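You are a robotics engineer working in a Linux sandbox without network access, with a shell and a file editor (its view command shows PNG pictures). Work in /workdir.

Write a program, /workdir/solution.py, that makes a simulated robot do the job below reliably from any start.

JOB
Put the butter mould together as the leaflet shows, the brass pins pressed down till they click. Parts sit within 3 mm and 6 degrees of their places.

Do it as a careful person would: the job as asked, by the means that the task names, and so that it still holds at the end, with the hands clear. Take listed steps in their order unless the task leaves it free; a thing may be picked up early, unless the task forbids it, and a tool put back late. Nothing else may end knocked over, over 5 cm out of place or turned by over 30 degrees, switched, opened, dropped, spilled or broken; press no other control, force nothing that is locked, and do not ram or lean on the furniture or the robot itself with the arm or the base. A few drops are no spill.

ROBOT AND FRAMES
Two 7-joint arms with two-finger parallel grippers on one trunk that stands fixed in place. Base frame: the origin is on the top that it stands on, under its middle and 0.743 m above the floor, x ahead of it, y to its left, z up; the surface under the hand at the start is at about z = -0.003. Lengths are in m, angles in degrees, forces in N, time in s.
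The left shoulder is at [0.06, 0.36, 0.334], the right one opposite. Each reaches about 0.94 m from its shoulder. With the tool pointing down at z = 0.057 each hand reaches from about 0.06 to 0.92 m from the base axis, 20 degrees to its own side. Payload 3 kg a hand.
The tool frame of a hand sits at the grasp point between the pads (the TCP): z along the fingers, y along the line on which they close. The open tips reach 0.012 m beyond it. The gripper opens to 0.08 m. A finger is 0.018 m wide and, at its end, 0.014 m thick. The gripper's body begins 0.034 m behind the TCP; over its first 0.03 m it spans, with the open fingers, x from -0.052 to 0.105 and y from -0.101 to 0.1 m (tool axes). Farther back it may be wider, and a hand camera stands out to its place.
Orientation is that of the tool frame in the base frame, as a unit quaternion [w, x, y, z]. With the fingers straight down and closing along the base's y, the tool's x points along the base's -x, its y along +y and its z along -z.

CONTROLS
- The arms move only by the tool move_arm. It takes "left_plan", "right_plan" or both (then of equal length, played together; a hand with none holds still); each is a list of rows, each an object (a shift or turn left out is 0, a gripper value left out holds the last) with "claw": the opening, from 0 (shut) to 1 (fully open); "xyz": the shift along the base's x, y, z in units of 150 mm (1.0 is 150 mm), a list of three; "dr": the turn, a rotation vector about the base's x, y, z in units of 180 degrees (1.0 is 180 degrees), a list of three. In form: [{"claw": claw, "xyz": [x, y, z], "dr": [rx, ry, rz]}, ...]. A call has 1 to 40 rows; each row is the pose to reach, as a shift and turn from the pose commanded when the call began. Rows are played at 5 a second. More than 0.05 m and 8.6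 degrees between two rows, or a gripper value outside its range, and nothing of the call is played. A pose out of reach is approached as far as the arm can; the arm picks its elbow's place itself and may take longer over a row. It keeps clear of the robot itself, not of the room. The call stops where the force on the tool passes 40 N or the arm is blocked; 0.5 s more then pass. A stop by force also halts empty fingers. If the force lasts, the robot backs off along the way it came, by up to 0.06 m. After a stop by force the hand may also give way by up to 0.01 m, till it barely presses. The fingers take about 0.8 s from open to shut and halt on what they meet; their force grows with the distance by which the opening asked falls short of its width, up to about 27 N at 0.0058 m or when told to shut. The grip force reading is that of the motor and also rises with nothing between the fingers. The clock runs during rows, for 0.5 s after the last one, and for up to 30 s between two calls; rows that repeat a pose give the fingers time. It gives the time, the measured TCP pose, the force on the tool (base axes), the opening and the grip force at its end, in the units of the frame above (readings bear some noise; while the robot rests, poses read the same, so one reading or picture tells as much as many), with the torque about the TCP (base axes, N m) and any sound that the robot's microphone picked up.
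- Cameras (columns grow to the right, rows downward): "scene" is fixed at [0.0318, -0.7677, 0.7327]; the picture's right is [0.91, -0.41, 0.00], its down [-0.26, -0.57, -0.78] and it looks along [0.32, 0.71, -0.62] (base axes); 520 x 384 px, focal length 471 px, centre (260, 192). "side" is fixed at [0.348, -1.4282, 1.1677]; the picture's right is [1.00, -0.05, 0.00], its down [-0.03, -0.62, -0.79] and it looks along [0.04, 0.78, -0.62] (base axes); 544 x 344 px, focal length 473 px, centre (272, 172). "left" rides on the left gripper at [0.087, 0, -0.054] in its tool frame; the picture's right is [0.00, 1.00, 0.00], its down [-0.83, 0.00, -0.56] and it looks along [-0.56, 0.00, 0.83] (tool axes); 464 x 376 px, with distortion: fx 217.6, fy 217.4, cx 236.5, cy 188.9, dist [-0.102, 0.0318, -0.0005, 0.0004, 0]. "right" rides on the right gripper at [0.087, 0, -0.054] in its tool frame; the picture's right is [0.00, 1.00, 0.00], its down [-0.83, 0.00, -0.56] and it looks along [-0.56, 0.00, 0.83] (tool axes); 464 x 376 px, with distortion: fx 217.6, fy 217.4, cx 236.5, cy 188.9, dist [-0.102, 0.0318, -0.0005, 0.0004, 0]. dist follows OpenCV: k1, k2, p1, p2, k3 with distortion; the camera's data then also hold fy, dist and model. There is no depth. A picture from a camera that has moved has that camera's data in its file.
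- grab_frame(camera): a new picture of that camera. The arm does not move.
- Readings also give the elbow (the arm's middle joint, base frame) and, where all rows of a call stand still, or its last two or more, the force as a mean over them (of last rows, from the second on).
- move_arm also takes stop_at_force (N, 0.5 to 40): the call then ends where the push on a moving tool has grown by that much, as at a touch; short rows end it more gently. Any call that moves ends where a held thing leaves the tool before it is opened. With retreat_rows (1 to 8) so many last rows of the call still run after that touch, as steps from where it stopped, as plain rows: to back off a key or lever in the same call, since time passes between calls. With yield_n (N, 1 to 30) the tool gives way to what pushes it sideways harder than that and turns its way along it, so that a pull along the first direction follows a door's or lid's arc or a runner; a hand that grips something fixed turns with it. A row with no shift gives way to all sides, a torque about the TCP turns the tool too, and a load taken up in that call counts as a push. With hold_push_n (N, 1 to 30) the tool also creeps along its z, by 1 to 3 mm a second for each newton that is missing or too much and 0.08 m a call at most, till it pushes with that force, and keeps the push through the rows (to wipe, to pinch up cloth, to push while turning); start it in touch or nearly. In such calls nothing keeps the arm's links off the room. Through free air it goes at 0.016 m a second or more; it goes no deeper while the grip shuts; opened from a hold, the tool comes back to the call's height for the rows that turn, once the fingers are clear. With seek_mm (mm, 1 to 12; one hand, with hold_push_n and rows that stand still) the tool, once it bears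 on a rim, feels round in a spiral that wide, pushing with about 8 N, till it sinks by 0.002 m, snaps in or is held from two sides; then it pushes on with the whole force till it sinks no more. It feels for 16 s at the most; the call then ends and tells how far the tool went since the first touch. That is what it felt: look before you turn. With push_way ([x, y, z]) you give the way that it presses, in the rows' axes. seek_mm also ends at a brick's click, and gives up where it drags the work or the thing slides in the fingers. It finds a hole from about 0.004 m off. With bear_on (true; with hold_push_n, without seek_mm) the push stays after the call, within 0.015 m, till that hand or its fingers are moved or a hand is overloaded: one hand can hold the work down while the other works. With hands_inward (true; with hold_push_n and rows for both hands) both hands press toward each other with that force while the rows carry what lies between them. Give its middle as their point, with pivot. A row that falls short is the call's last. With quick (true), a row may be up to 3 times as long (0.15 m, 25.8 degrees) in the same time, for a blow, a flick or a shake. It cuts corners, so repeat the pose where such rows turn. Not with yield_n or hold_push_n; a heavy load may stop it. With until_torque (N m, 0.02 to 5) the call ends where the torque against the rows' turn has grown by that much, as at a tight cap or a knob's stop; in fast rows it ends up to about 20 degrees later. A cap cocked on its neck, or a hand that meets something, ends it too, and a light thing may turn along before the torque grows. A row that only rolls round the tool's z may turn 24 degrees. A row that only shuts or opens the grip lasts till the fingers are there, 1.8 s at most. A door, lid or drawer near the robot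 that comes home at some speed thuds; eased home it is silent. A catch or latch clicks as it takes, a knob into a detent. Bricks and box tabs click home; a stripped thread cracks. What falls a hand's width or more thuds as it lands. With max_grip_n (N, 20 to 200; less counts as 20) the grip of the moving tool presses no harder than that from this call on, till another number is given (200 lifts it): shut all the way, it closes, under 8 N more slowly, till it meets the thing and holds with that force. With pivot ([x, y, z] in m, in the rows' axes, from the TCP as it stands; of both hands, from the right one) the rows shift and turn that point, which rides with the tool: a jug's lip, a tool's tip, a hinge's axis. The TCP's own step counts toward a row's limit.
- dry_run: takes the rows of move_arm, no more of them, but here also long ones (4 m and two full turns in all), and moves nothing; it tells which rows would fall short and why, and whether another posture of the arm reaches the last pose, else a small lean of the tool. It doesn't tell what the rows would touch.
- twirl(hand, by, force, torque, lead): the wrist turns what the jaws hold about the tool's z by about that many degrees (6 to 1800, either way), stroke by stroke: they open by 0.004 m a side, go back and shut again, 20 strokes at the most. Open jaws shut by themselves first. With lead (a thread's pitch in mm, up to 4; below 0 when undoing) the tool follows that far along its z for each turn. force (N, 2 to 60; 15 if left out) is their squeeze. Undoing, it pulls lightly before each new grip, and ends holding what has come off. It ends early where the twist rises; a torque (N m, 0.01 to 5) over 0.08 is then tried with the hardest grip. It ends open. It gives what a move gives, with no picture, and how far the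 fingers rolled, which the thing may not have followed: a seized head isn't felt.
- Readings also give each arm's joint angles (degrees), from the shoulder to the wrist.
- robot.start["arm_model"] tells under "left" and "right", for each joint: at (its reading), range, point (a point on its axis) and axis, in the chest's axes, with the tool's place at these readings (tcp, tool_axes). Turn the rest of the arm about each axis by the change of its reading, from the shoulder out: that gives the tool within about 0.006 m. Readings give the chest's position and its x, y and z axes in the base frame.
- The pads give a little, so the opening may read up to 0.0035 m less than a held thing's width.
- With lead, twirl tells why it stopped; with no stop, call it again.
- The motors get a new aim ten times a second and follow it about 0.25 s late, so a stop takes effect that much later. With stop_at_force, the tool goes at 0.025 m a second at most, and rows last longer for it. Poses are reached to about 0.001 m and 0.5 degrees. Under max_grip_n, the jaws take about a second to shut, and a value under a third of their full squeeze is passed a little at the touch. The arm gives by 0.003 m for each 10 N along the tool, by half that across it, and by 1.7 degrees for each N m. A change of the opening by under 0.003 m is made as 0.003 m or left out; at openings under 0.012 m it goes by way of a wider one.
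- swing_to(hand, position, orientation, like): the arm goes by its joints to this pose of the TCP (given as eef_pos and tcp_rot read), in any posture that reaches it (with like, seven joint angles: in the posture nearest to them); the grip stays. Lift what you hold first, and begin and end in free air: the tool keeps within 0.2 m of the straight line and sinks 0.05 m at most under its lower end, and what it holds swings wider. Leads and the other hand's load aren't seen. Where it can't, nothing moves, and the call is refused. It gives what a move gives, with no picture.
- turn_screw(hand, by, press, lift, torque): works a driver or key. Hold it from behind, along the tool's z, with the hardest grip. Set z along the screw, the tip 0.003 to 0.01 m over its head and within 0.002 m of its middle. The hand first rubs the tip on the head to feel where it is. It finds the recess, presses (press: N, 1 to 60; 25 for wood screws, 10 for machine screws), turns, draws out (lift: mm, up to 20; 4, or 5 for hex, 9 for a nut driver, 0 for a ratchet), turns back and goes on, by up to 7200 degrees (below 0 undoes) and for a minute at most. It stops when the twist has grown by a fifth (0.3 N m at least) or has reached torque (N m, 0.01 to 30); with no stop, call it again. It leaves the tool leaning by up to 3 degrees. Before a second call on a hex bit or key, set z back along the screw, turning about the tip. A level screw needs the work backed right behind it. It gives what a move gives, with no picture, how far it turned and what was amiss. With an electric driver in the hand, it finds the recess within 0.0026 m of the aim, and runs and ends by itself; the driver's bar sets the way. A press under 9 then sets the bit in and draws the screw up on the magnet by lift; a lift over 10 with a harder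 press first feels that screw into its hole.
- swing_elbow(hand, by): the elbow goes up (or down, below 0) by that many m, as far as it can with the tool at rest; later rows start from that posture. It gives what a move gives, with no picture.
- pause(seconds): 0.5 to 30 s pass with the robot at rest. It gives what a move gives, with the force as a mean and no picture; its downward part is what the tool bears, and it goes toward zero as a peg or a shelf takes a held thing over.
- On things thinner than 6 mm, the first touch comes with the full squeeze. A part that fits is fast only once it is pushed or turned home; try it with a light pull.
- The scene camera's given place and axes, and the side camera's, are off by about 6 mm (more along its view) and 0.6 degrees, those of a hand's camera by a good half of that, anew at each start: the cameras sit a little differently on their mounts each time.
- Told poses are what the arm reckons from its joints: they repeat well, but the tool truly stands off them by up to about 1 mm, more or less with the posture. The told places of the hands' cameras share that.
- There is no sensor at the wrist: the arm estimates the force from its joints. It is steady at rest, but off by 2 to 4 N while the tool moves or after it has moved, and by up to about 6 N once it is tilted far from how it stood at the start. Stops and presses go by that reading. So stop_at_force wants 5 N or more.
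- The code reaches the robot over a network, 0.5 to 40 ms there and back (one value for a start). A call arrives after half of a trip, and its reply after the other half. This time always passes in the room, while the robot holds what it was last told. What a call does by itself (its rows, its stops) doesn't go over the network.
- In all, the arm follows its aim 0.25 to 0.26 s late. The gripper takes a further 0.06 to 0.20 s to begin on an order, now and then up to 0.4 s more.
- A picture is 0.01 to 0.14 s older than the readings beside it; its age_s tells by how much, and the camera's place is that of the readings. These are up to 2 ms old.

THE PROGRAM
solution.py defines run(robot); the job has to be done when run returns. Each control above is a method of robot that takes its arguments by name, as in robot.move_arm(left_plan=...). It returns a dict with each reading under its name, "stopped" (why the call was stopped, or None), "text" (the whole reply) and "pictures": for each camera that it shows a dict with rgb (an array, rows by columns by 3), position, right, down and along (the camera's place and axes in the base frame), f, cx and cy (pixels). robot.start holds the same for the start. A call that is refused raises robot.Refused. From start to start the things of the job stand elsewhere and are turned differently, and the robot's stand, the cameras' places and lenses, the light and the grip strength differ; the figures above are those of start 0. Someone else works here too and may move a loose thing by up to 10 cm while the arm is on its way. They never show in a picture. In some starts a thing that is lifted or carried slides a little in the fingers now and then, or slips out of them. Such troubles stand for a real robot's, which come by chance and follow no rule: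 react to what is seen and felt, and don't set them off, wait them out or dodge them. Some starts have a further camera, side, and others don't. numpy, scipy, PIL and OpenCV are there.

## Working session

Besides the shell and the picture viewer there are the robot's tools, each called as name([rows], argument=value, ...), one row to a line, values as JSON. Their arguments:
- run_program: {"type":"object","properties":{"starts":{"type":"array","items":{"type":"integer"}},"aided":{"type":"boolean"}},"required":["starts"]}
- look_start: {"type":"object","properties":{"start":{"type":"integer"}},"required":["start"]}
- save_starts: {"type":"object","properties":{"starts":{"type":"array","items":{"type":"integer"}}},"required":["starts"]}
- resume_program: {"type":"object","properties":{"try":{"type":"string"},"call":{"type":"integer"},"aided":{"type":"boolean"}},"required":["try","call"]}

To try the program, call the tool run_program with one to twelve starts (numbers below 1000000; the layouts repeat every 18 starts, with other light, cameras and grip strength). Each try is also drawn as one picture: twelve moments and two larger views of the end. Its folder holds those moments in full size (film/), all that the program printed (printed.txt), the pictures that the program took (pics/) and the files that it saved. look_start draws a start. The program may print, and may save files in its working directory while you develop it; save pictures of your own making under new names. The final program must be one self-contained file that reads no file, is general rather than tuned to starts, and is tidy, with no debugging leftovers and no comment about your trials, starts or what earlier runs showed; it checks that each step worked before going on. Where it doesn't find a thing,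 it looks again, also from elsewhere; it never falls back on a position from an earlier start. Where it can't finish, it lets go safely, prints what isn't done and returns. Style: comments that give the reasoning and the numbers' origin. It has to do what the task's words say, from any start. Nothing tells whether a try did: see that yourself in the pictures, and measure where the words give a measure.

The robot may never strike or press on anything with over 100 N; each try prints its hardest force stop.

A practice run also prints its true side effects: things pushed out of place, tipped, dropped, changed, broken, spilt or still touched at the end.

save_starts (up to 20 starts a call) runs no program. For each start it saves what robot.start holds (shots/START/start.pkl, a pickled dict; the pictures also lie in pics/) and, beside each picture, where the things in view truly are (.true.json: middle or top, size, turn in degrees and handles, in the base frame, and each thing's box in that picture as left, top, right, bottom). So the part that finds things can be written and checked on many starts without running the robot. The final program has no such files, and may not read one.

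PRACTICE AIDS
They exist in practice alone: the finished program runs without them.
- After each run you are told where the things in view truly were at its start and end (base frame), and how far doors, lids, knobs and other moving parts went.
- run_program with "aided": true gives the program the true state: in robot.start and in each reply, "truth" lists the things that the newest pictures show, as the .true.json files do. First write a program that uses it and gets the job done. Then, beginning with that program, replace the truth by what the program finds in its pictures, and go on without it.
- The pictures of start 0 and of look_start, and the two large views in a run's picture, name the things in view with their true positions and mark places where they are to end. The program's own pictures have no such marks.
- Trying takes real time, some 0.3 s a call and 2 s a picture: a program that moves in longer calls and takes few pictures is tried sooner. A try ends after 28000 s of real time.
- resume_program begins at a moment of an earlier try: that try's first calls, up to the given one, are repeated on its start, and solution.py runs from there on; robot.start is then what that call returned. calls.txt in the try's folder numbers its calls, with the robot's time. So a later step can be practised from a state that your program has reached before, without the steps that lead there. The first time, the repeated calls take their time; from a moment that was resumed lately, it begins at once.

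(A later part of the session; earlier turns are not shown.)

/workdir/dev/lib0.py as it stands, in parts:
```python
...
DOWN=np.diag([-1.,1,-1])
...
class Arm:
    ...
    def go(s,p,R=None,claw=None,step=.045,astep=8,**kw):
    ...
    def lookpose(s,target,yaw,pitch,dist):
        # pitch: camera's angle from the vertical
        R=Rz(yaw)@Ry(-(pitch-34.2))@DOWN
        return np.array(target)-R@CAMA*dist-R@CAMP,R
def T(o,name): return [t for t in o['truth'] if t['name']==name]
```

View /workdir/dev/b.png

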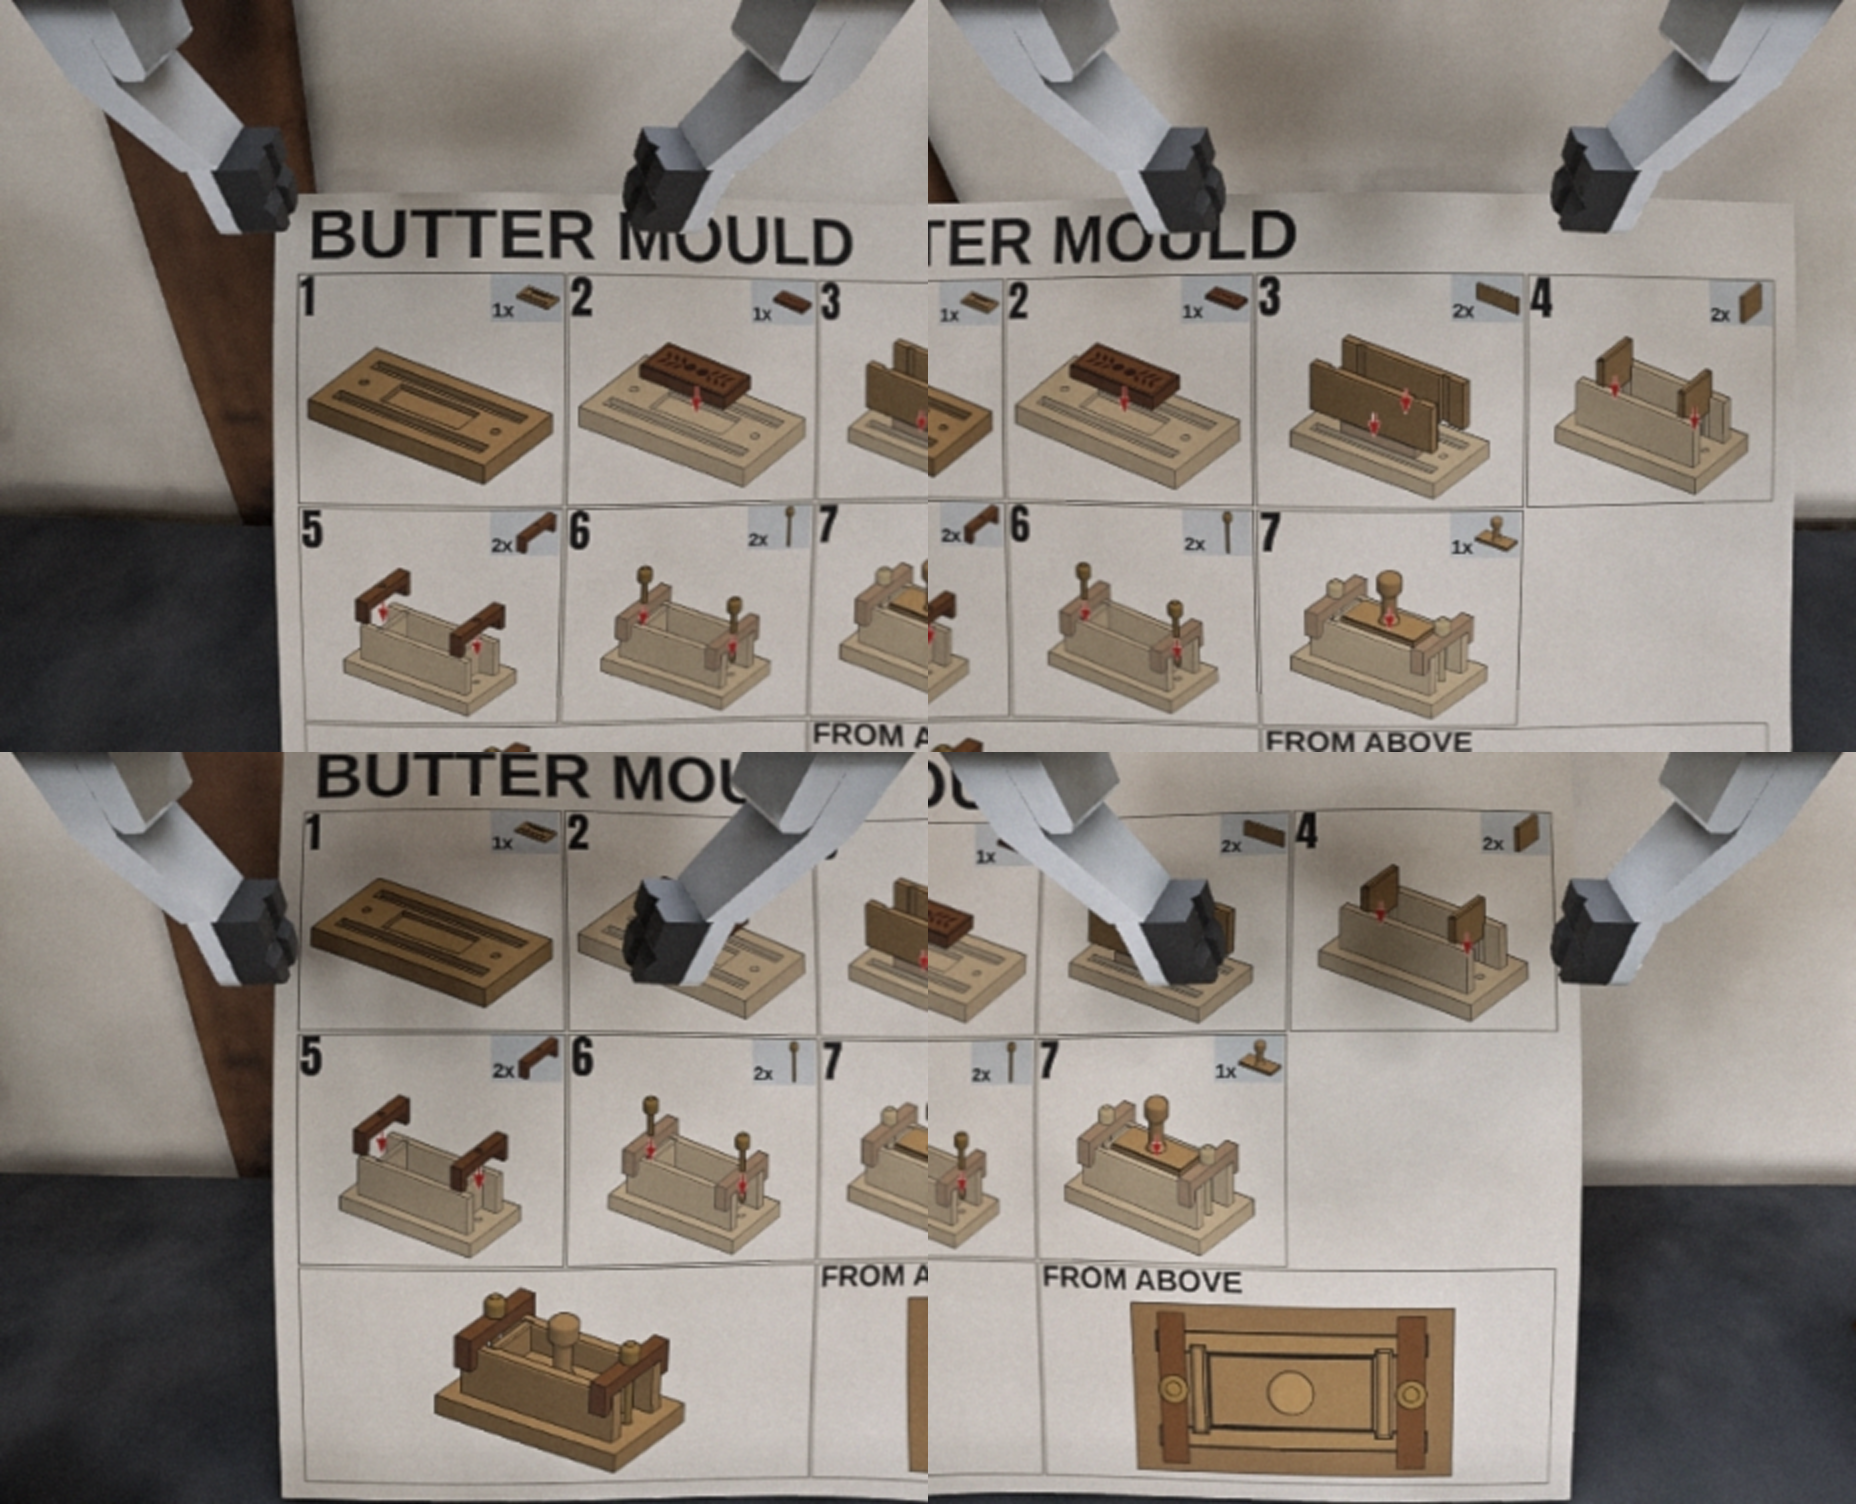

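View /workdir/runs/003_start0/film.png

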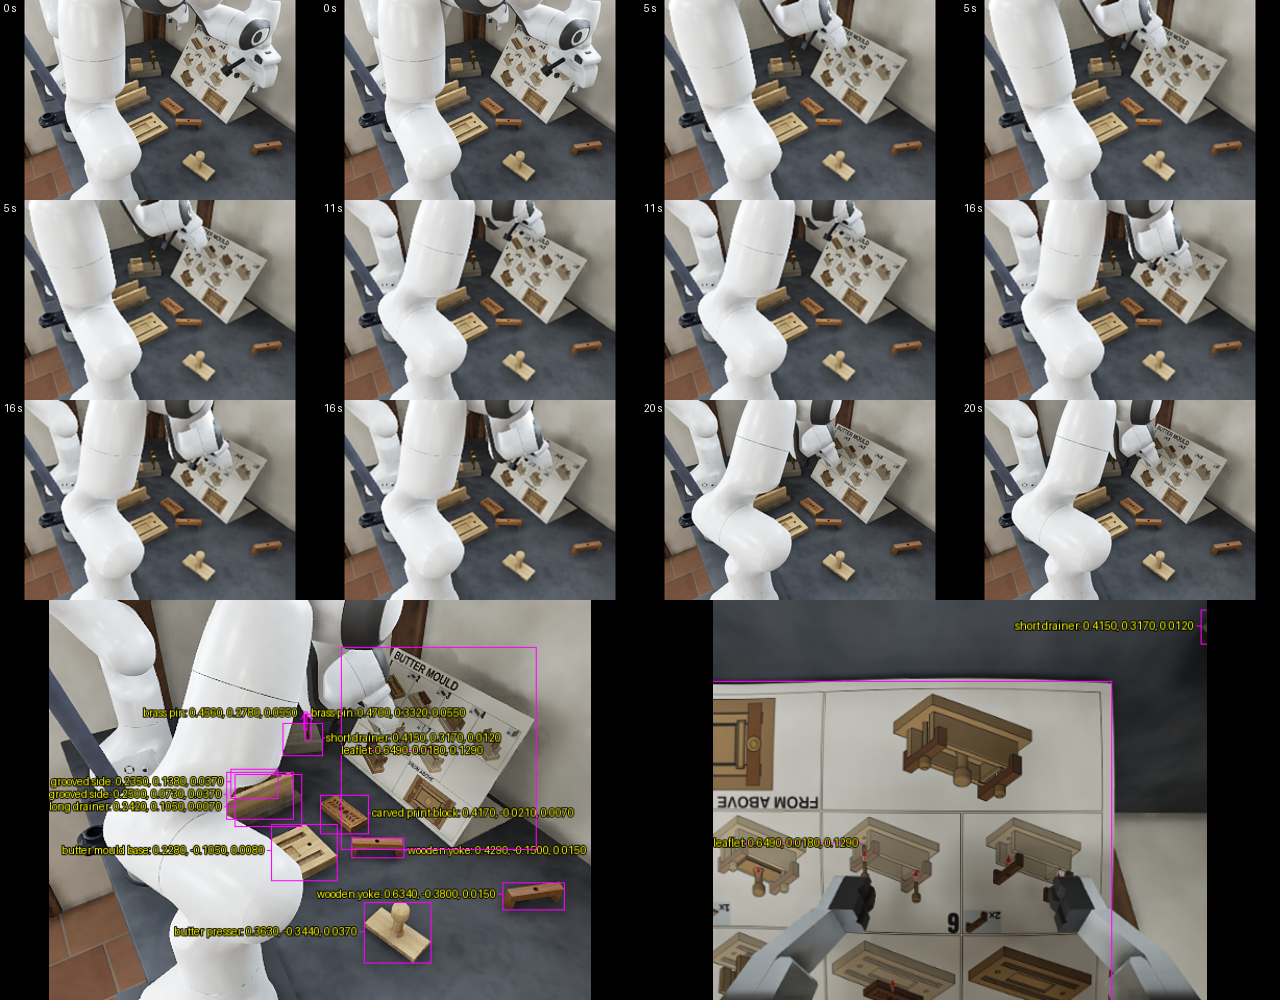

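```bash
cd /workdir; cat dev/lib0.py > solution.py; cat >> solution.py <<'E'
def run(robot):
    L=Arm(robot,'left');Rr=Arm(robot,'right')
    tr=robot.start
    L.go([.4,.5,.35]); Rr.go([.4,-.25,.35])
    pics=[]
    def shots(A,name,c,views):
        for yaw,pitch,d in views:
            p,R=A.lookpose(c,yaw,pitch,d)
            A.go([A.p[0],A.p[1],max(A.p[2],.16)])
            A.go([p[0],p[1],max(p[2],.16)],R)
            if p[2]<.16:A.go(p,R)
            o=robot.grab_frame(camera=A.h)
            pics.append(dict(name=name,h=A.h,pic=o['pictures'][A.h],p=o[A.h+'_eef_pos'],q=o[A.h+'_tcp_rot'],w=o[A.h+'_gripper_width']))
    c=lambda n,i=0:np.array(T(tr,n)[i]['centre'])
    shots(Rr,'base',c('butter mould base')+[0,0,.011],[(11,34,.2),(11,0,.2),(56,34,.2),(101,0,.14),(101,34,.15),(146,34,.2),(191,34,.2)])
    shots(Rr,'block',c('carved print block')+[0,0,.011],[(104,34,.15),(60,45,.15),(14,0,.13),(14,50,.15)])
    shots(Rr,'yoke',c('wooden yoke')+[0,0,.011],[(-27,45,.15),(20,50,.15),(63,55,.14),(63,0,.13)])
    shots(Rr,'presser',c('butter presser')+[0,0,.0],[(23,55,.16),(23,0,.17),(-20,45,.17),(-67,55,.16)])
    Rr.go([.35,-.4,.3],DOWN)
    shots(L,'short',c('short drainer')+[0,0,.05],[(-14,34,.2),(-14,0,.19),(-60,45,.2),(-104,50,.18),(-104,0,.17),(-150,40,.2)])
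    shots(L,'long',c('long drainer')+[0,0,.05],[(-167,34,.2),(-120,40,.2),(-77,50,.17),(-77,0,.15),(-30,40,.2),(13,34,.2)])
    pickle.dump((pics,tr['truth']),open('parts.pkl','wb'))
E
```

```text
(no output)
```

run_program(starts=[0], aided=true)

```text
start 0: the program crashed; ended at 8 s after 6 calls; force stops 0; side effects: none; picture: runs/004_start0/film.png
truly, at the start (base frame, m): butter mould base middle [0.228, -0.105, 0.008], turned -169.0 degrees; carved print block middle [0.417, -0.021, 0.007], turned -76.0 degrees; grooved side middle [0.235, 0.138, 0.037], turned 13.0 degrees; end piece middle [0.383, 0.354, 0.041], turned -104.0 degrees; wooden yoke middle [0.429, -0.15, 0.015], turned 63.0 degrees; grooved side middle [0.25, 0.073, 0.037], turned 13.0 degrees; end piece middle [0.369, 0.3, 0.041], turned -104.0 degrees; wooden yoke middle [0.634, -0.38, 0.015], turned -104.0 degrees; butter presser middle [0.363, -0.344, 0.037], turned -67.0 degrees; brass pin middle [0.47, 0.332, 0.055], turned -104.0 degrees; brass pin middle [0.456, 0.278, 0.055], turned -104.0 degrees; leaflet middle [0.649, 0.018, 0.129], turned -82.0 degrees; short drainer middle [0.415, 0.317, 0.012], turned -104.0 degrees; long drainer middle [0.242, 0.105, 0.007], turned -77.0 degrees
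truly, at the end (base frame, m): butter mould base middle [0.228, -0.105, 0.008], turned -169.0 degrees; carved print block middle [0.417, -0.021, 0.007], turned -76.0 degrees; grooved side middle [0.235, 0.138, 0.037], turned 13.0 degrees; end piece middle [0.383, 0.354, 0.041], turned -104.0 degrees; wooden yoke middle [0.429, -0.15, 0.015], turned 63.0 degrees; grooved side middle [0.25, 0.073, 0.037], turned 13.0 degrees; end piece middle [0.369, 0.3, 0.041], turned -104.0 degrees; wooden yoke middle [0.634, -0.38, 0.015], turned -104.0 degrees; butter presser middle [0.363, -0.344, 0.037], turned -67.0 degrees; brass pin middle [0.47, 0.332, 0.055], turned -104.0 degrees; brass pin middle [0.456, 0.278, 0.055], turned -104.0 degrees; long drainer middle [0.242, 0.105, 0.007], turned -77.0 degrees; short drainer middle [0.415, 0.317, 0.012], turned -104.0 degrees
left go [0.4  0.5  0.35] err [ 1.  -0.4  0.1] [ 0.    0.   -0.11] None [-6.8, -34.0, -13.9, 147.7, -8.4, 65.7, -15.0] [0.4, 0.0, 1.5] []
right go [ 0.4  -0.25  0.35] err [-1.3 -0.1 -0.3] [-0.   -0.23  0.  ] None [11.1, -35.7, 6.2, 149.8, 3.9, 65.6, 14.6] [0.2, -0.7, -1.7] []
right go [ 0.4  -0.25  0.35] err [-0.9 -0.1 -0.3] [0. 0. 0.] None [11.0, -35.5, 6.2, 149.6, 4.0, 65.8, 14.6] [0.4, -0.8, -1.4] []
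right go [ 0.2034 -0.1098  0.16  ] err [-0.1 -0.1 -0.4] [-0.33 -0.   -0.09] None [29.0, -31.7, 41.9, 173.6, 35.8, 37.1, 25.4] [-0.2, 0.3, -0.2] []
right go [ 0.2034 -0.1098  0.1304] err [-1.   0.4 -0.1] [0.12 0.16 0.02] None [23.8, -24.4, 49.3, 173.7, 40.8, 29.1, 22.4] [-1.1, 0.4, 0.9] []
Traceback (most recent call last):
  File "solution.py", line 45, in run
    shots(Rr,'base',c('butter mould base')+[0,0,.011],[(11,34,.2),(11,0,.2),(56,34,.2),(101,0,.14),(101,34,.15),(146,34,.2),(191,34,.2)])
    ~~~~~^^^^^^^^^^^^^^^^^^^^^^^^^^^^^^^^^^^^^^^^^^^^^^^^^^^^^^^^^^^^^^^^^^^^^^^^^^^^^^^^^^^^^^^^^^^^^^^^^^^^^^^^^^^^^^^^^^^^^^^^^^^^^^^^
  File "solution.py", line 43, in shots
    pics.append(dict(name=name,h=A.h,pic=o['pictures'][A.h],p=o[A.h+'_eef_pos'],q=o[A.h+'_tcp_rot'],w=o[A.h+'_gripper_width']))
                                                              ~^^^^^^^^^^^^^^^^
KeyError: 'right_eef_pos'
```

```bash
cd /workdir; python3 - <<'E'
s=open('solution.py').read()
s=s.replace("p=o[A.h+'_eef_pos'],q=o[A.h+'_tcp_rot'],w=o[A.h+'_gripper_width']))","p=A.last[A.h+'_eef_pos'],q=A.last[A.h+'_tcp_rot'],w=A.last[A.h+'_gripper_width']))\n            if len(pics)==1: print(o.keys(),o['text'])")
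s=s.replace("shots(Rr,'base',c('butter mould base')+[0,0,.011],[(11,34,.2),(11,0,.2),(56,34,.2),(101,0,.14),(101,34,.15),(146,34,.2),(191,34,.2)])\n    ","")
s=s.replace("    pickle.dump","    shots(L,'base',c('butter mould base')+[0,0,.011],[(11,34,.2),(11,0,.2),(-34,34,.2),(-79,0,.14),(-79,34,.15),(-124,34,.2),(-169,34,.2)])\n    pickle.dump")
s=s.replace("Rr.go([.35,-.4,.3],DOWN)","Rr.go([.4,-.5,.3],DOWN)")
open('solution.py','w').write(s)
E
```

```text
(no output)
```

run_program(starts=[0], aided=true)

```text
start 0: the program ran to its end; ended at 108 s after 120 calls; force stops 0; side effects: none; picture: runs/005_start0/film.png
truly, at the start (base frame, m): butter mould base middle [0.228, -0.105, 0.008], turned -169.0 degrees; carved print block middle [0.417, -0.021, 0.007], turned -76.0 degrees; grooved side middle [0.235, 0.138, 0.037], turned 13.0 degrees; end piece middle [0.383, 0.354, 0.041], turned -104.0 degrees; wooden yoke middle [0.429, -0.15, 0.015], turned 63.0 degrees; grooved side middle [0.25, 0.073, 0.037], turned 13.0 degrees; end piece middle [0.369, 0.3, 0.041], turned -104.0 degrees; wooden yoke middle [0.634, -0.38, 0.015], turned -104.0 degrees; butter presser middle [0.363, -0.344, 0.037], turned -67.0 degrees; brass pin middle [0.47, 0.332, 0.055], turned -104.0 degrees; brass pin middle [0.456, 0.278, 0.055], turned -104.0 degrees; leaflet middle [0.649, 0.018, 0.129], turned -82.0 degrees; short drainer middle [0.415, 0.317, 0.012], turned -104.0 degrees; long drainer middle [0.242, 0.105, 0.007], turned -77.0 degrees
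truly, at the end (base frame, m): butter mould base middle [0.228, -0.105, 0.008], turned -169.0 degrees; carved print block middle [0.417, -0.021, 0.007], turned -76.0 degrees; grooved side middle [0.235, 0.138, 0.037], turned 13.0 degrees; end piece middle [0.383, 0.354, 0.041], turned -104.0 degrees; wooden yoke middle [0.429, -0.15, 0.015], turned 63.0 degrees; grooved side middle [0.25, 0.073, 0.037], turned 13.0 degrees; end piece middle [0.369, 0.3, 0.041], turned -104.0 degrees; wooden yoke middle [0.634, -0.38, 0.015], turned -104.0 degrees; butter presser middle [0.363, -0.344, 0.037], turned -67.0 degrees; brass pin middle [0.47, 0.332, 0.055], turned -104.0 degrees; brass pin middle [0.456, 0.278, 0.055], turned -104.0 degrees; long drainer middle [0.242, 0.105, 0.007], turned -77.0 degrees; leaflet middle [0.649, 0.018, 0.129], turned -82.0 degrees
-0.083, -0.1049, 0.4791]
left joints allow a turn about the tool's z of: [20.0, -30.0]
chest position: [-0.0001, 0.0, 0.3339]
chest axes: [[1.0, 0.0, 0.0], [0.0, 1.0, 0.0], [0.0, 0.0, 1.0]]
left go [ 0.234  -0.0937  0.16  ] err [0. 0. 0.] [0. 0. 0.] None [-5.8, 26.0, 70.4, 135.0, -15.8, 44.1, 61.4] [3.8, -2.4, 0.4] []
left go [ 0.2526 -0.1002  0.16  ] err [-18.6   6.5   0.1] [ 20.14   4.36 153.01] None [-5.8, 26.0, 70.4, 135.0, -15.8, 44.1, 61.4] [3.8, -2.3, 0.5] []
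time: 107.8
left_eef_pos: [0.234, -0.0937, 0.1601]
left_tcp_rot: [-0.131, 0.128, 0.983, -0.015]
left_wrist_force: [3.8, -2.3, 0.5]
left_wrist_torque: [0.43, 0.38, -0.05]
left_gripper_width: 0.08
left_grasp_force: 0.0
left_joint angles: [-5.8, 26.0, 70.4, 135.0, -15.8, 44.1, 61.4]
left_elbow: [0.2312, 0.2988, 0.606]
left hand out of reach, approached as far as the arm can: row 1 (row 1: the arm would meet the other arm; short by 0.001 m and 8.0 degrees)
right_eef_pos: [0.344, -0.3351, 0.1603]
right_tcp_rot: [0.063, 0.146, 0.987, -0.021]
right_wrist_force: [-1.3, -0.3, 0.9]
right_wrist_torque: [0.15, -0.17, 0.04]
right_gripper_width: 0.08
right_grasp_force: 0.0
right_joint angles: [135.2, 66.1, -103.1, 173.8, 76.1, 60.2, -22.2]
right_elbow: [-0.083, -0.1049, 0.4791]
left joints allow a turn about the tool's z of: [20.0, -30.0]
chest position: [-0.0001, 0.0, 0.3339]
chest axes: [[1.0, 0.0, 0.0], [0.0, 1.0, 0.0], [0.0, 0.0, 1.0]]
left go [ 0.2526 -0.1002  0.1304] err [-18.6   6.5  29.6] [ 20.14   4.36 153.01] None [-5.8, 26.0, 70.4, 135.0, -15.8, 44.1, 61.4] [3.7, -2.3, 0.4] []
time: 108.5
left_eef_pos: [0.234, -0.0937, 0.16]
left_tcp_rot: [-0.131, 0.128, 0.983, -0.015]
left_wrist_force: [3.7, -2.3, 0.4]
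left_wrist_torque: [0.42, 0.38, -0.04]
left_gripper_width: 0.08
left_grasp_force: 0.0
left_joint angles: [-5.8, 26.0, 70.4, 135.0, -15.8, 44.1, 61.4]
left_elbow: [0.2312, 0.2988, 0.606]
left hand out of reach, approached as far as the arm can: row 1 (row 1: the arm would meet the other arm; short by 0.002 m and 8.0 degrees)
right_eef_pos: [0.344, -0.3351, 0.1603]
right_tcp_rot: [0.063, 0.146, 0.987, -0.021]
right_wrist_force: [-1.2, -0.2, 1.0]
right_wrist_torque: [0.13, -0.17, 0.04]
right_gripper_width: 0.08
right_grasp_force: 0.0
right_joint angles: [135.2, 66.1, -103.1, 173.8, 76.1, 60.2, -22.2]
right_elbow: [-0.083, -0.1049, 0.4791]
left joints allow a turn about the tool's z of: [20.0, -30.0]
chest position: [-0.0001, 0.0, 0.3339]
chest axes: [[1.0, 0.0, 0.0], [0.0, 1.0, 0.0], [0.0, 0.0, 1.0]]
```

```bash
cd /workdir; grep -E "^(left|right) go" runs/005_start0/printed.txt | cut -c1-170 | awk 'NR%2==0'; grep -A3 dict_keys runs/005_start0/printed.txt
```

```text
right go [ 0.4  -0.25  0.35] err [-1.3 -0.1 -0.3] [-0.   -0.23  0.  ] None [11.1, -35.7, 6.2, 149.8, 3.9, 65.6, 14.6] [0.2, -0.7, -1.7] []
right go [ 0.4163 -0.0182  0.16  ] err [-0.3  0.5 -0.2] [0.03 0.03 0.13] None [32.1, 7.3, 11.6, 138.4, -2.9, 34.5, -58.1] [-0.4, -1.3, 0.4] []
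right go [ 0.4163 -0.0182  0.16  ] err [-0.7  0.6  0.3] [0.03 0.03 0.13] None [31.0, 7.2, 12.8, 138.5, -3.0, 34.6, -58.0] [-0.5, -1.6, 0.0] []
right go [ 0.4117 -0.0301  0.0873] err [-0.2  0.4 -0.9] [-0.08 -0.11  0.02] None [32.7, 15.9, 10.0, 146.8, 4.1, 7.2, -21.9] [-1.2, -0.9, 0.2] []
right go [ 0.4573 -0.011   0.16  ] err [-0.1 -0.1  0. ] [-0.06 -0.11  0.2 ] None [33.3, 27.8, 3.9, 104.5, 11.0, 79.7, 18.1] [-2.1, -1.5, -0.9] []
right go [ 0.4573 -0.011   0.16  ] err [-0.2  0.4  0.3] [-0.05 -0.22  0.21] None [32.6, 27.7, 4.8, 104.6, 10.7, 79.6, 18.4] [-2.5, -2.9, -0.8] []
right go [ 0.401  -0.025   0.0861] err [-0.3  0.1 -0.3] [-0.07 -0.19  0.02] None [47.2, 16.0, -7.6, 145.4, -48.6, 6.7, 74.0] [-0.2, -0.4, -0.5] []
right go [ 0.4196 -0.1452  0.16  ] err [0.1 0.2 0.1] [ 0.03  0.05 -0.18] None [33.9, -4.5, -2.7, 155.4, -22.6, 25.1, 78.5] [0.1, -0.1, 1.2] []
right go [ 0.4196 -0.1452  0.16  ] err [-0.2  0.1  0.1] [0.01 0.06 0.04] None [32.4, -4.6, -1.2, 155.5, -22.4, 25.0, 78.2] [-0.1, -1.4, -0.2] []
right go [ 0.4135 -0.1557  0.0941] err [-0.1  0.8 -0.2] [-0.1  -0.1   0.11] None [43.6, 9.5, -23.5, 157.8, -55.8, -4.1, 57.0] [-1.0, 0.5, 0.9] []
right go [ 0.4225 -0.1627  0.16  ] err [-0.5  0.7 -0.3] [-0.1   0.05  0.15] None [85.9, -12.3, -59.7, 163.4, 17.0, 6.6, -54.5] [-0.9, 0.4, 0.2] []
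right go [ 0.4225 -0.1627  0.16  ] err [-0.2  0.1 -0.3] [-0.17  0.03 -0.12] None [84.0, -11.7, -57.2, 163.3, 20.1, 6.9, -56.5] [-0.3, -0.4, 0.0] []
right go [ 0.4479 -0.113   0.0624] err [0.  0.1 0.1] [-0.09 -0.02 -0.13] None [67.2, 33.0, -29.8, 121.1, 1.6, 61.2, -27.0] [0.4, -0.8, 1.3] []
right go [ 0.3348 -0.356   0.16  ] err [20.3 43.6  0.2] [-6.96  7.38  6.5 ] None [137.6, 60.7, -105.2, 173.8, 82.4, 55.6, -71.3] [-2.4, -1.5, 0.2] []
right go [ 0.3556 -0.3128  0.16  ] err [-0.4  0.1  0.4] [0. 0. 0.] None [136.1, 65.4, -103.4, 173.8, 84.7, 60.4, -72.2] [-0.7, -0.8, 1.3] []
right go [ 0.4012 -0.3278  0.1134] err [-0.3 -0.7  0.1] [-0.44  0.03 -0.05] None [93.7, 59.2, -80.1, 139.9, 44.8, 79.8, -51.8] [-2.4, -2.2, 0.2] []
right go [ 0.3398 -0.3356  0.16  ] err [4.1 0.5 0.1] [-0.25  3.32  3.05] None [135.5, 65.2, -103.5, 173.9, 75.7, 59.1, -21.9] [-0.8, -1.4, 2.9] []
right go [ 0.344  -0.3349  0.16  ] err [ 0.1 -0.3  0.3] [-0.11  0.02 -0.01] None [135.1, 66.2, -103.1, 173.8, 76.1, 60.2, -22.3] [-0.4, -1.8, -0.2] []
right go [ 0.351  -0.3158  0.1091] err [ -6.9 -19.4  51.1] [ 8.17 11.12 49.7 ] None [135.1, 66.1, -103.1, 173.8, 76.1, 60.2, -22.3] [-0.4, -1.8, 0.0] []
left go [0.4  0.5  0.35] err [-0.2  0.3  0.2] [0. 0. 0.] None [-6.9, -34.1, -14.0, 147.8, -8.5, 65.7, -15.1] [1.3, -1.2, 2.4] []
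left go [0.3906 0.3231 0.1734] err [-0.7 -0.3 -0. ] [-0.13  0.05  0.22] None [8.3, -20.4, -2.3, 167.6, -1.0, 33.0, -6.8] [1.2, -0.6, 0.6] []
left go [0.4553 0.307  0.1584] err [-0.2  0.1 -0.1] [ 0.06 -0.37  0.27] None [8.8, 10.4, 0.0, 131.4, -2.9, 72.1, -3.1] [2.2, -4.3, 1.9] []
left go [0.392  0.3568 0.1666] err [-0.3  0.  -0.3] [ 0.08 -0.11 -0.02] None [12.5, -21.3, -16.1, 171.2, 9.1, 24.6, -71.0] [1.1, 0.3, 0.4] []
left go [0.4246 0.3554 0.16  ] err [0.3 0.1 0.1] [ 0.01  0.08 -0.19] None [27.2, -11.3, -32.1, 158.8, 15.2, 36.8, -121.0] [2.2, -1.6, 3.5] []
left go [0.4246 0.3554 0.16  ] err [-0.4  0.3  0. ] [-0.   -0.04  0.15] None [27.0, -11.5, -32.0, 159.0, 15.1, 36.7, -120.8] [1.9, -1.4, 1.5] []
left go [0.405  0.2767 0.1384] err [-0.5  0.6  0.1] [-0.08 -0.11  0.03] None [16.4, -4.2, 8.2, 157.6, -49.6, 45.5, -37.9] [1.8, -1.2, 0.8] []
left go [0.4467 0.3353 0.1702] err [-0.3 -0.4 -0.1] [-0.22 -0.04 -0.05] None [25.3, -8.9, -23.2, 154.8, -0.4, 38.3, -147.3] [1.0, -1.8, -0.2] []
left go [0.2665 0.1106 0.1684] err [-1.1  0.2 -0.4] [ 0.34 -0.11  0.21] None [46.9, -21.1, 4.5, 169.4, 2.1, 31.8, -117.6] [0.3, -0.9, 1.9] []
left go [0.2603 0.1367 0.1652] err [-0.3  0.1 -0.4] [-0.17 -0.06  0.38] None [34.0, -26.6, 17.3, 173.9, 25.3, 32.1, -91.5] [0.3, -1.2, 1.8] []
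left go [0.2348 0.136  0.16  ] err [10.3 -0.3  1.9] [  3.8   -0.57 -14.82] None [-9.8, -81.1, 78.8, 173.8, 90.1, 82.9, -97.2] [0.6, -0.8, 0.7] []
left go [0.2449 0.1348 0.16  ] err [-0.1  0.  -0.1] [-0.   -0.16  0.02] None [-9.5, -79.4, 78.7, 173.8, 90.2, 81.3, -96.5] [0.7, -1.1, 2.2] []
left go [0.2513 0.0645 0.1134] err [0.4 0.1 0.2] [0.15 0.14 0.13] None [1.3, 19.3, 58.3, 140.6, -26.1, 67.1, 4.8] [0.3, -4.1, 1.5] []
left go [0.2103 0.1233 0.1652] err [-0.1 -0.4 -0.5] [-0.12  0.02  0.42] None [7.0, -69.2, 75.6, 173.7, 75.3, 65.3, -17.0] [0.2, -0.7, 1.5] []
left go [0.2175 0.0994 0.1684] err [-0.  -0.4  0.3] [0.23 0.17 0.55] None [-4.2, -69.5, 76.9, 165.7, 72.1, 73.7, 23.8] [0.6, 0.5, 1.1] []
left go [ 0.2034 -0.1098  0.16  ] err [ 3.6 52.9  2.1] [ 0.03 -0.08  0.59] None [-17.2, -16.0, 91.0, 147.1, 28.1, 36.0, 62.0] [1.1, -0.4, 1.8] []
left go [ 0.2068 -0.0565  0.1616] err [0. 0. 0.] [0. 0. 0.] None [-17.1, -16.0, 90.9, 147.3, 28.4, 35.7, 61.7] [0.5, -0.8, 1.6] []
left go [ 0.2687 -0.0971  0.1254] err [-0.7 -0.6  0.1] [ 0.09  0.17 -0.11] None [-5.4, 39.7, 62.1, 128.4, -4.7, 46.5, 69.6] [1.9, -4.3, 1.0] []
left go [ 0.2072 -0.091   0.16  ] err [26.7 -2.7  0.1] [ 2.68 14.78 18.95] None [-5.8, 26.0, 70.4, 135.0, -15.8, 44.1, 61.4] [3.8, -2.3, 0.3] []
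left go [ 0.234  -0.0937  0.16  ] err [0. 0. 0.] [0. 0. 0.] None [-5.8, 26.0, 70.4, 135.0, -15.8, 44.1, 61.4] [3.6, -2.3, 0.4] []
left go [ 0.2359 -0.1458  0.0654] err [-1.9 52.1 94.6] [-17.54 -11.35  64.57] None [-5.8, 26.0, 70.4, 135.0, -15.8, 44.1, 61.4] [3.7, -2.3, 0.3] []
left go [ 0.2285 -0.1078  0.16  ] err [ 5.5 14.1  0. ] [ 8.54 13.26 63.79] None [-5.8, 26.0, 70.4, 135.0, -15.8, 44.1, 61.4] [3.7, -2.5, 0.5] []
left go [ 0.2339 -0.0937  0.16  ] err [0.1 0.  0. ] [0. 0. 0.] None [-5.8, 26.0, 70.4, 135.0, -15.8, 44.1, 61.4] [3.8, -2.4, 0.5] []
left go [ 0.242  -0.0842  0.1304] err [-8.  -9.5 29.6] [ 14.36   9.95 108.46] None [-5.8, 26.0, 70.4, 135.0, -15.8, 44.1, 61.4] [3.8, -2.3, 0.4] []
left go [ 0.2526 -0.1002  0.16  ] err [-18.6   6.5   0.1] [ 20.14   4.36 153.01] None [-5.8, 26.0, 70.4, 135.0, -15.8, 44.1, 61.4] [3.8, -2.3, 0.5] []
dict_keys(['stopped', 'text', 'taken', 'truth', 'pictures']) taken
right go [ 0.4163 -0.0182  0.16  ] err [-0.7  0.6  0.3] [0.03 0.03 0.13] None [31.0, 7.2, 12.8, 138.5, -3.0, 34.6, -58.0] [-0.5, -1.6, 0.0] []
right go [ 0.4117 -0.0301  0.16  ] err [-0.  -0.5 -0.2] [ 0.03 -0.04 -0.13] None [31.7, 3.4, 11.5, 147.8, 7.5, 18.6, -23.6] [-0.5, -0.1, -2.2] []
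right go [ 0.4117 -0.0301  0.0873] err [-0.2  0.4 -0.9] [-0.08 -0.11  0.02] None [32.7, 15.9, 10.0, 146.8, 4.1, 7.2, -21.9] [-1.2, -0.9, 0.2] []
```

```bash
cd /workdir; cat > dev/sheet.py <<'E'
import pickle,numpy as np,cv2,sys
def sheet(ims,fn,cols=3,k=1.4,crop=None):
    o=[]
    for i,im in ims:
        if crop: im=im[crop[1]:crop[3],crop[0]:crop[2]]
        im=cv2.resize(np.ascontiguousarray(im[:,:,::-1]),None,fx=k,fy=k,interpolation=cv2.INTER_CUBIC);cv2.putText(im,str(i),(5,22),0,.7,(0,255,255),2);o.append(im)
    while len(o)%cols:o.append(o[0]*0)
    cv2.imwrite(fn,np.vstack([np.hstack(o[i:i+cols]) for i in range(0,len(o),cols)]))
E
cd dev; python3 -c "
from sheet import *
p,tr=pickle.load(open('../runs/005_start0/parts.pkl','rb'))
I=[(i,x['pic']['rgb']) for i,x in enumerate(p)]
sheet(I[:11],'a.png',4,1.9,(116,70,356,300))
sheet(I[12:27],'b.png',4,1.3,(66,20,406,330))
"
```

```text
(no output)
```

View /workdir/dev/a.png

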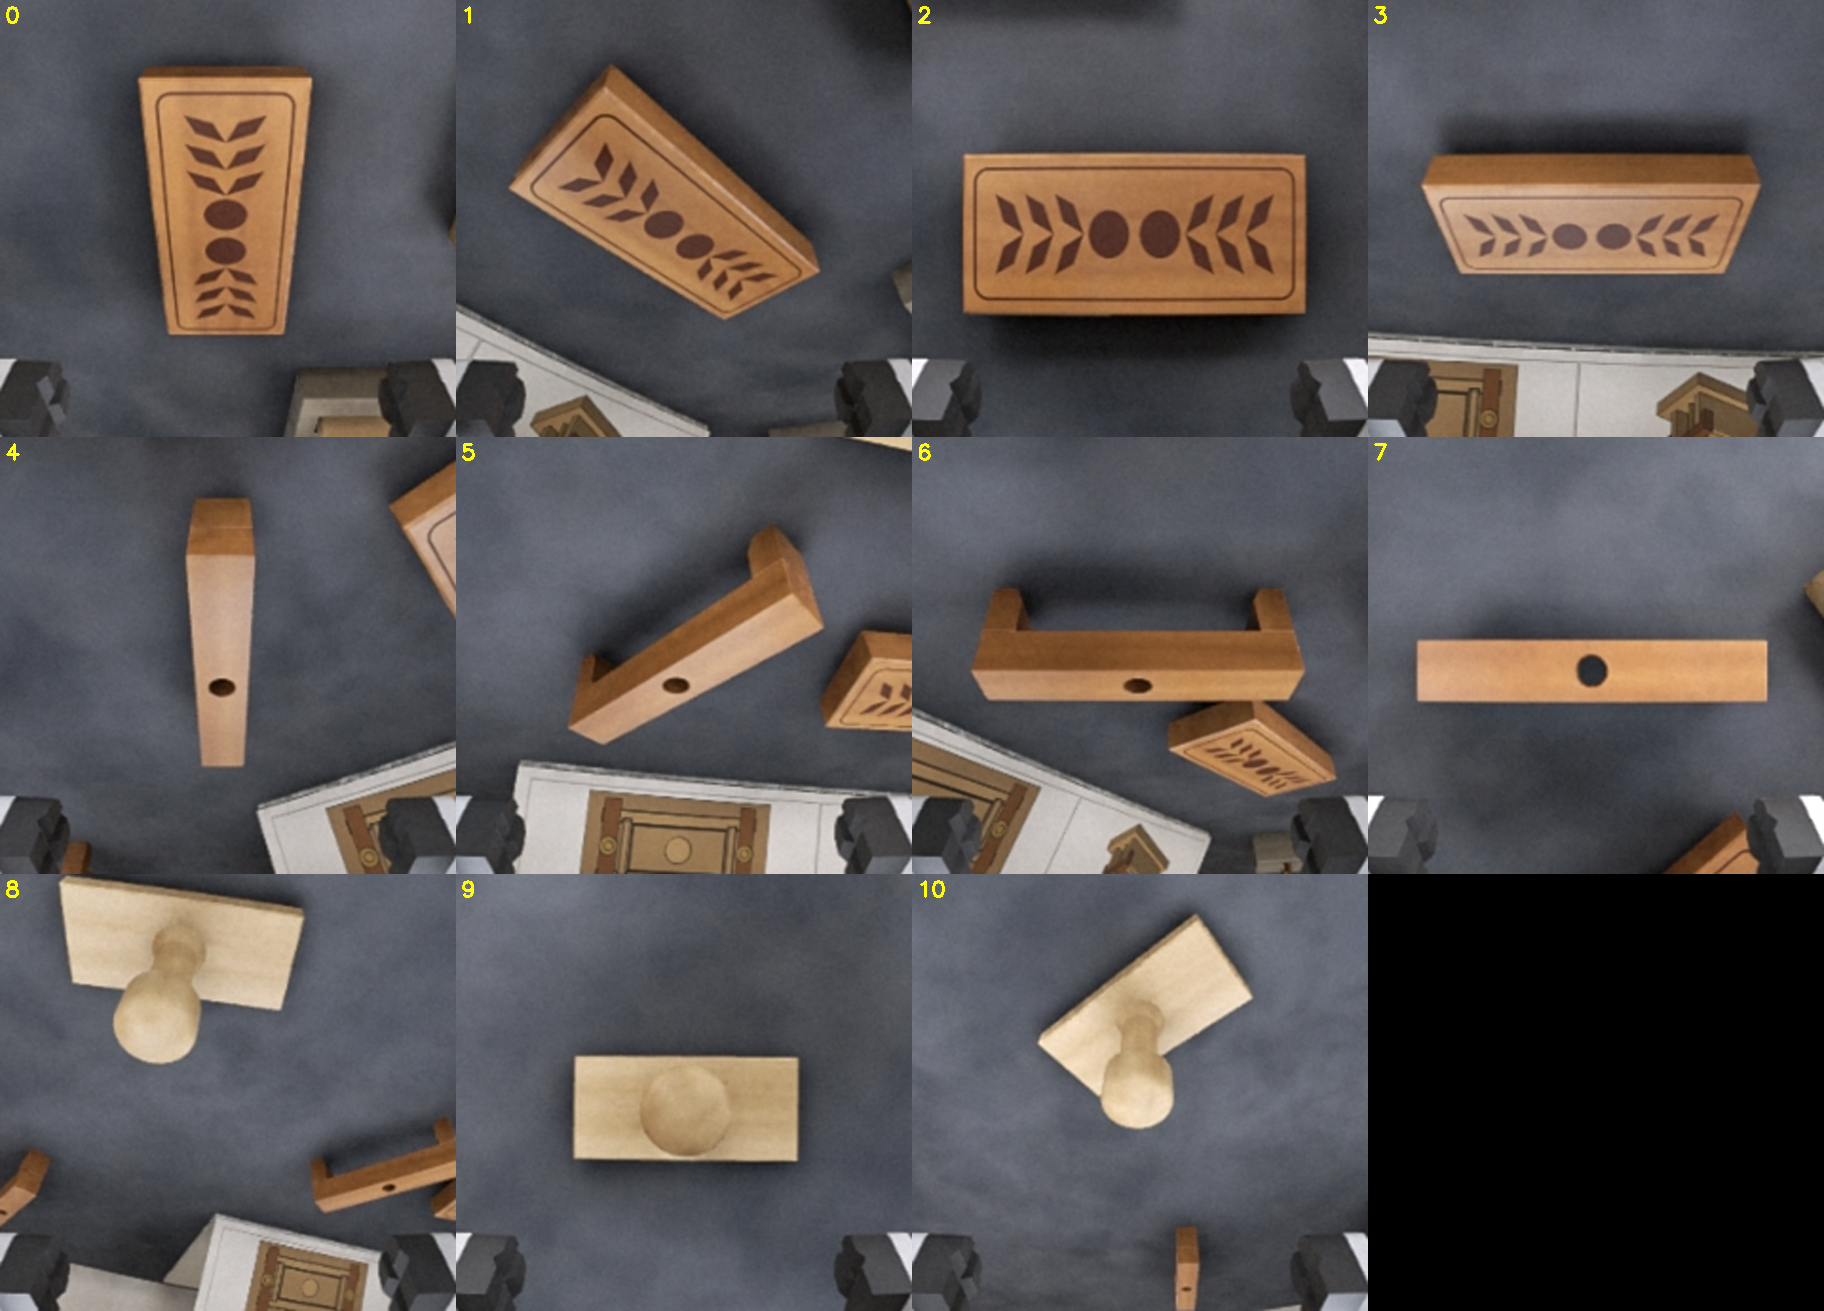

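View /workdir/dev/b.png

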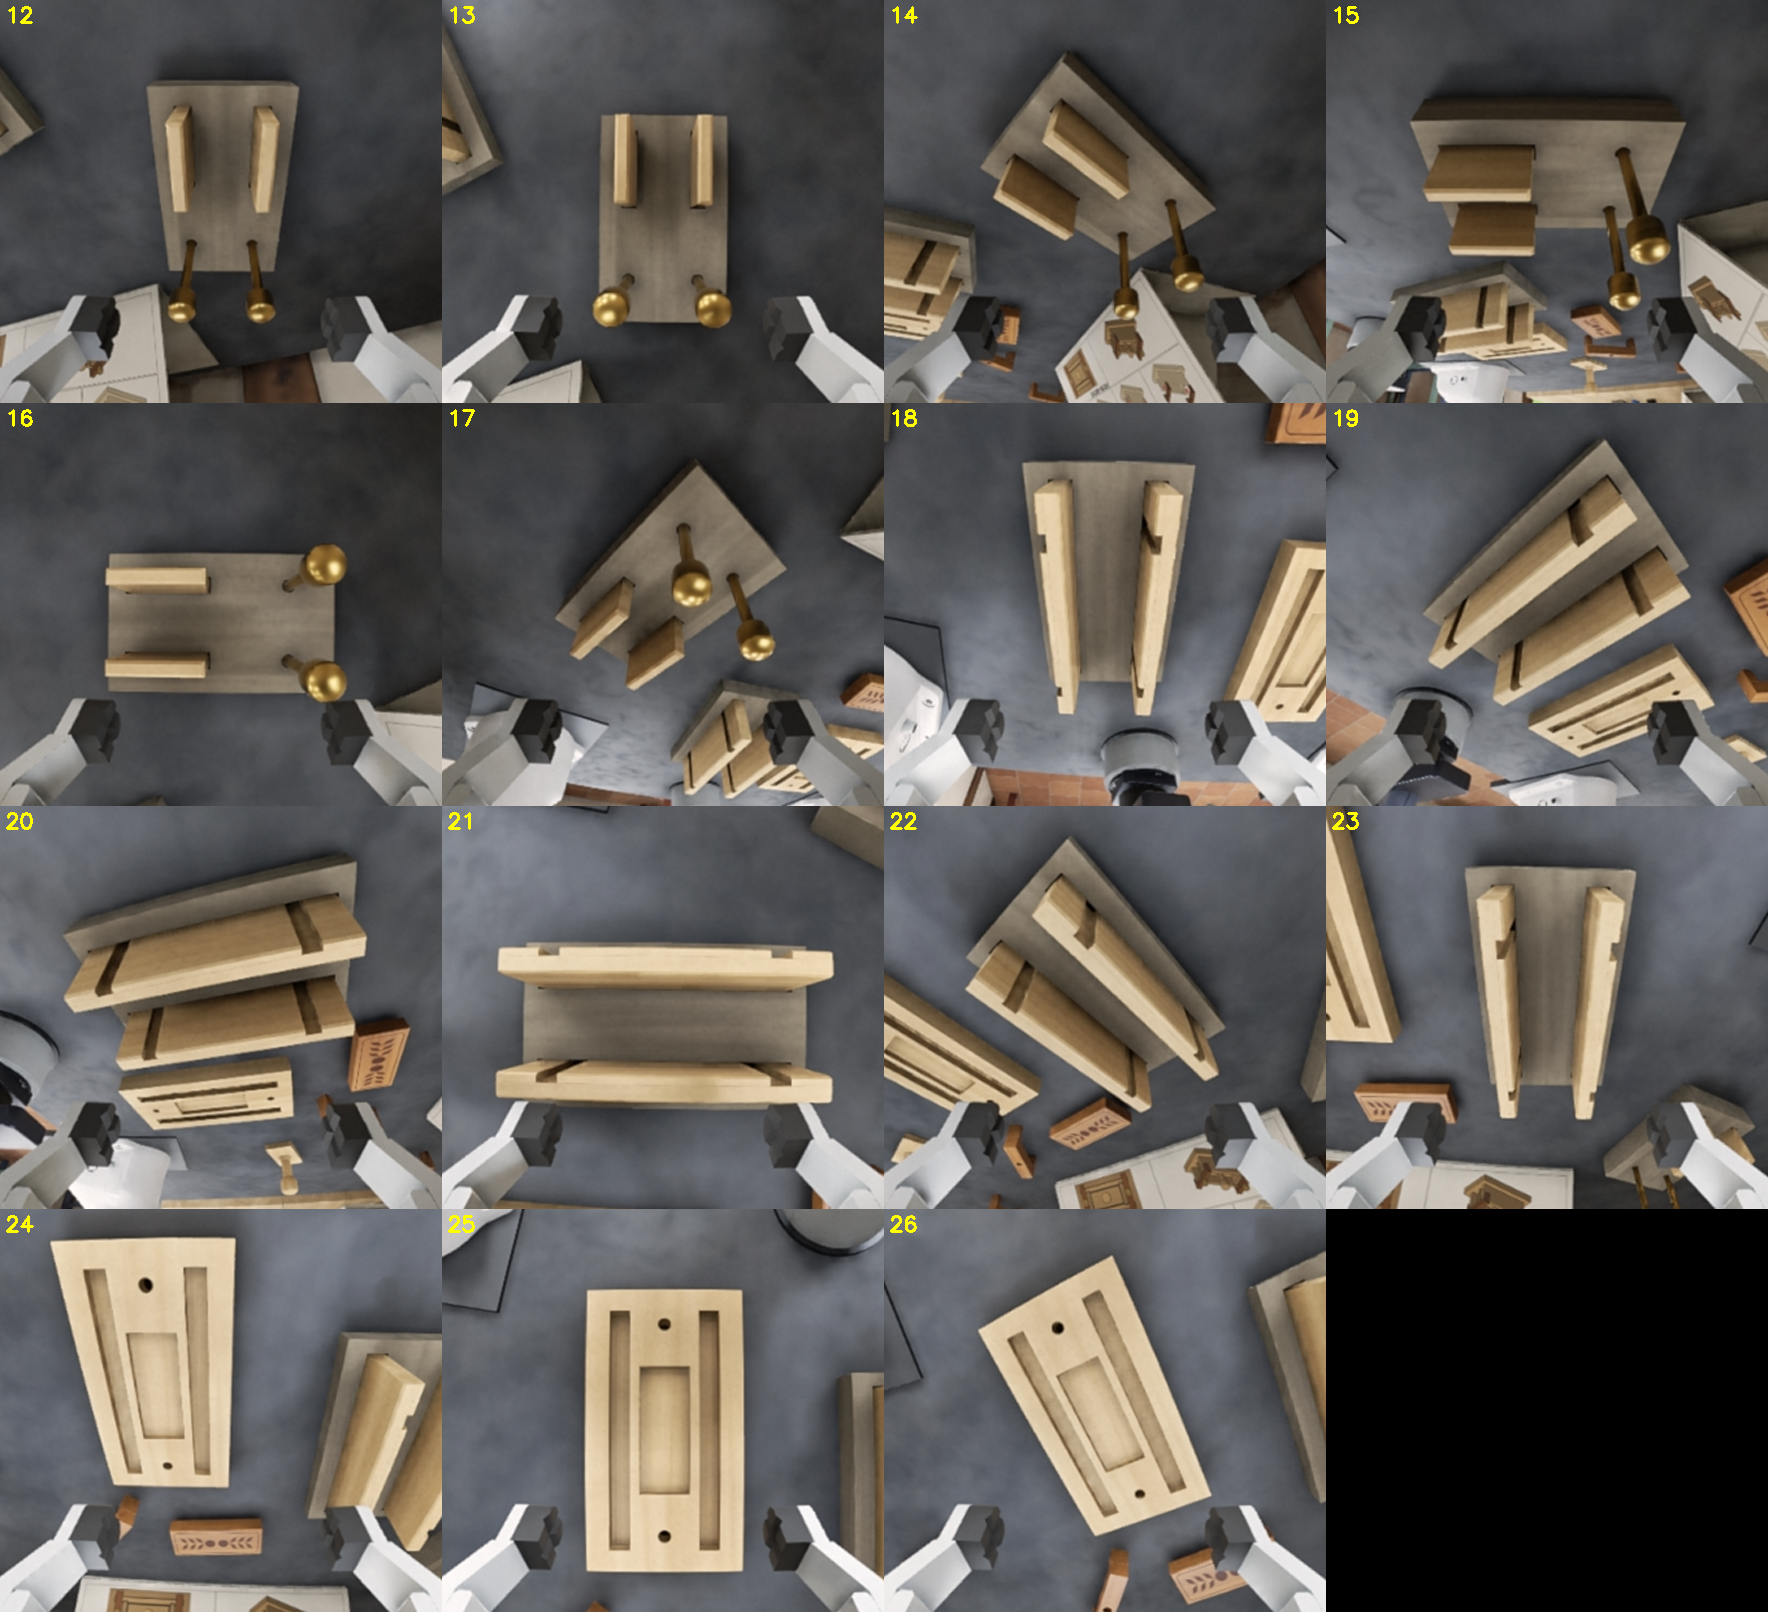

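```bash
cd /workdir/dev; python3 -c "
from sheet import *
p,tr=pickle.load(open('../runs/005_start0/parts.pkl','rb'))
def z(i,c,k): 
    return cv2.resize(p[i]['pic']['rgb'][c[1]:c[1]+int(600/k),c[0]:c[0]+int(900/k),::-1].copy(),(900,600),interpolation=cv2.INTER_CUBIC)
cv2.imwrite('a.png',np.vstack([np.hstack([z(15,(130,110),4),z(21,(100,110),6)]),np.hstack([z(6,(135,120),4.5),z(10,(140,85),4.5)]),np.hstack([z(17,(140,90),4),z(22,(120,40),4)])]))
"
```

```text
(no output)
```

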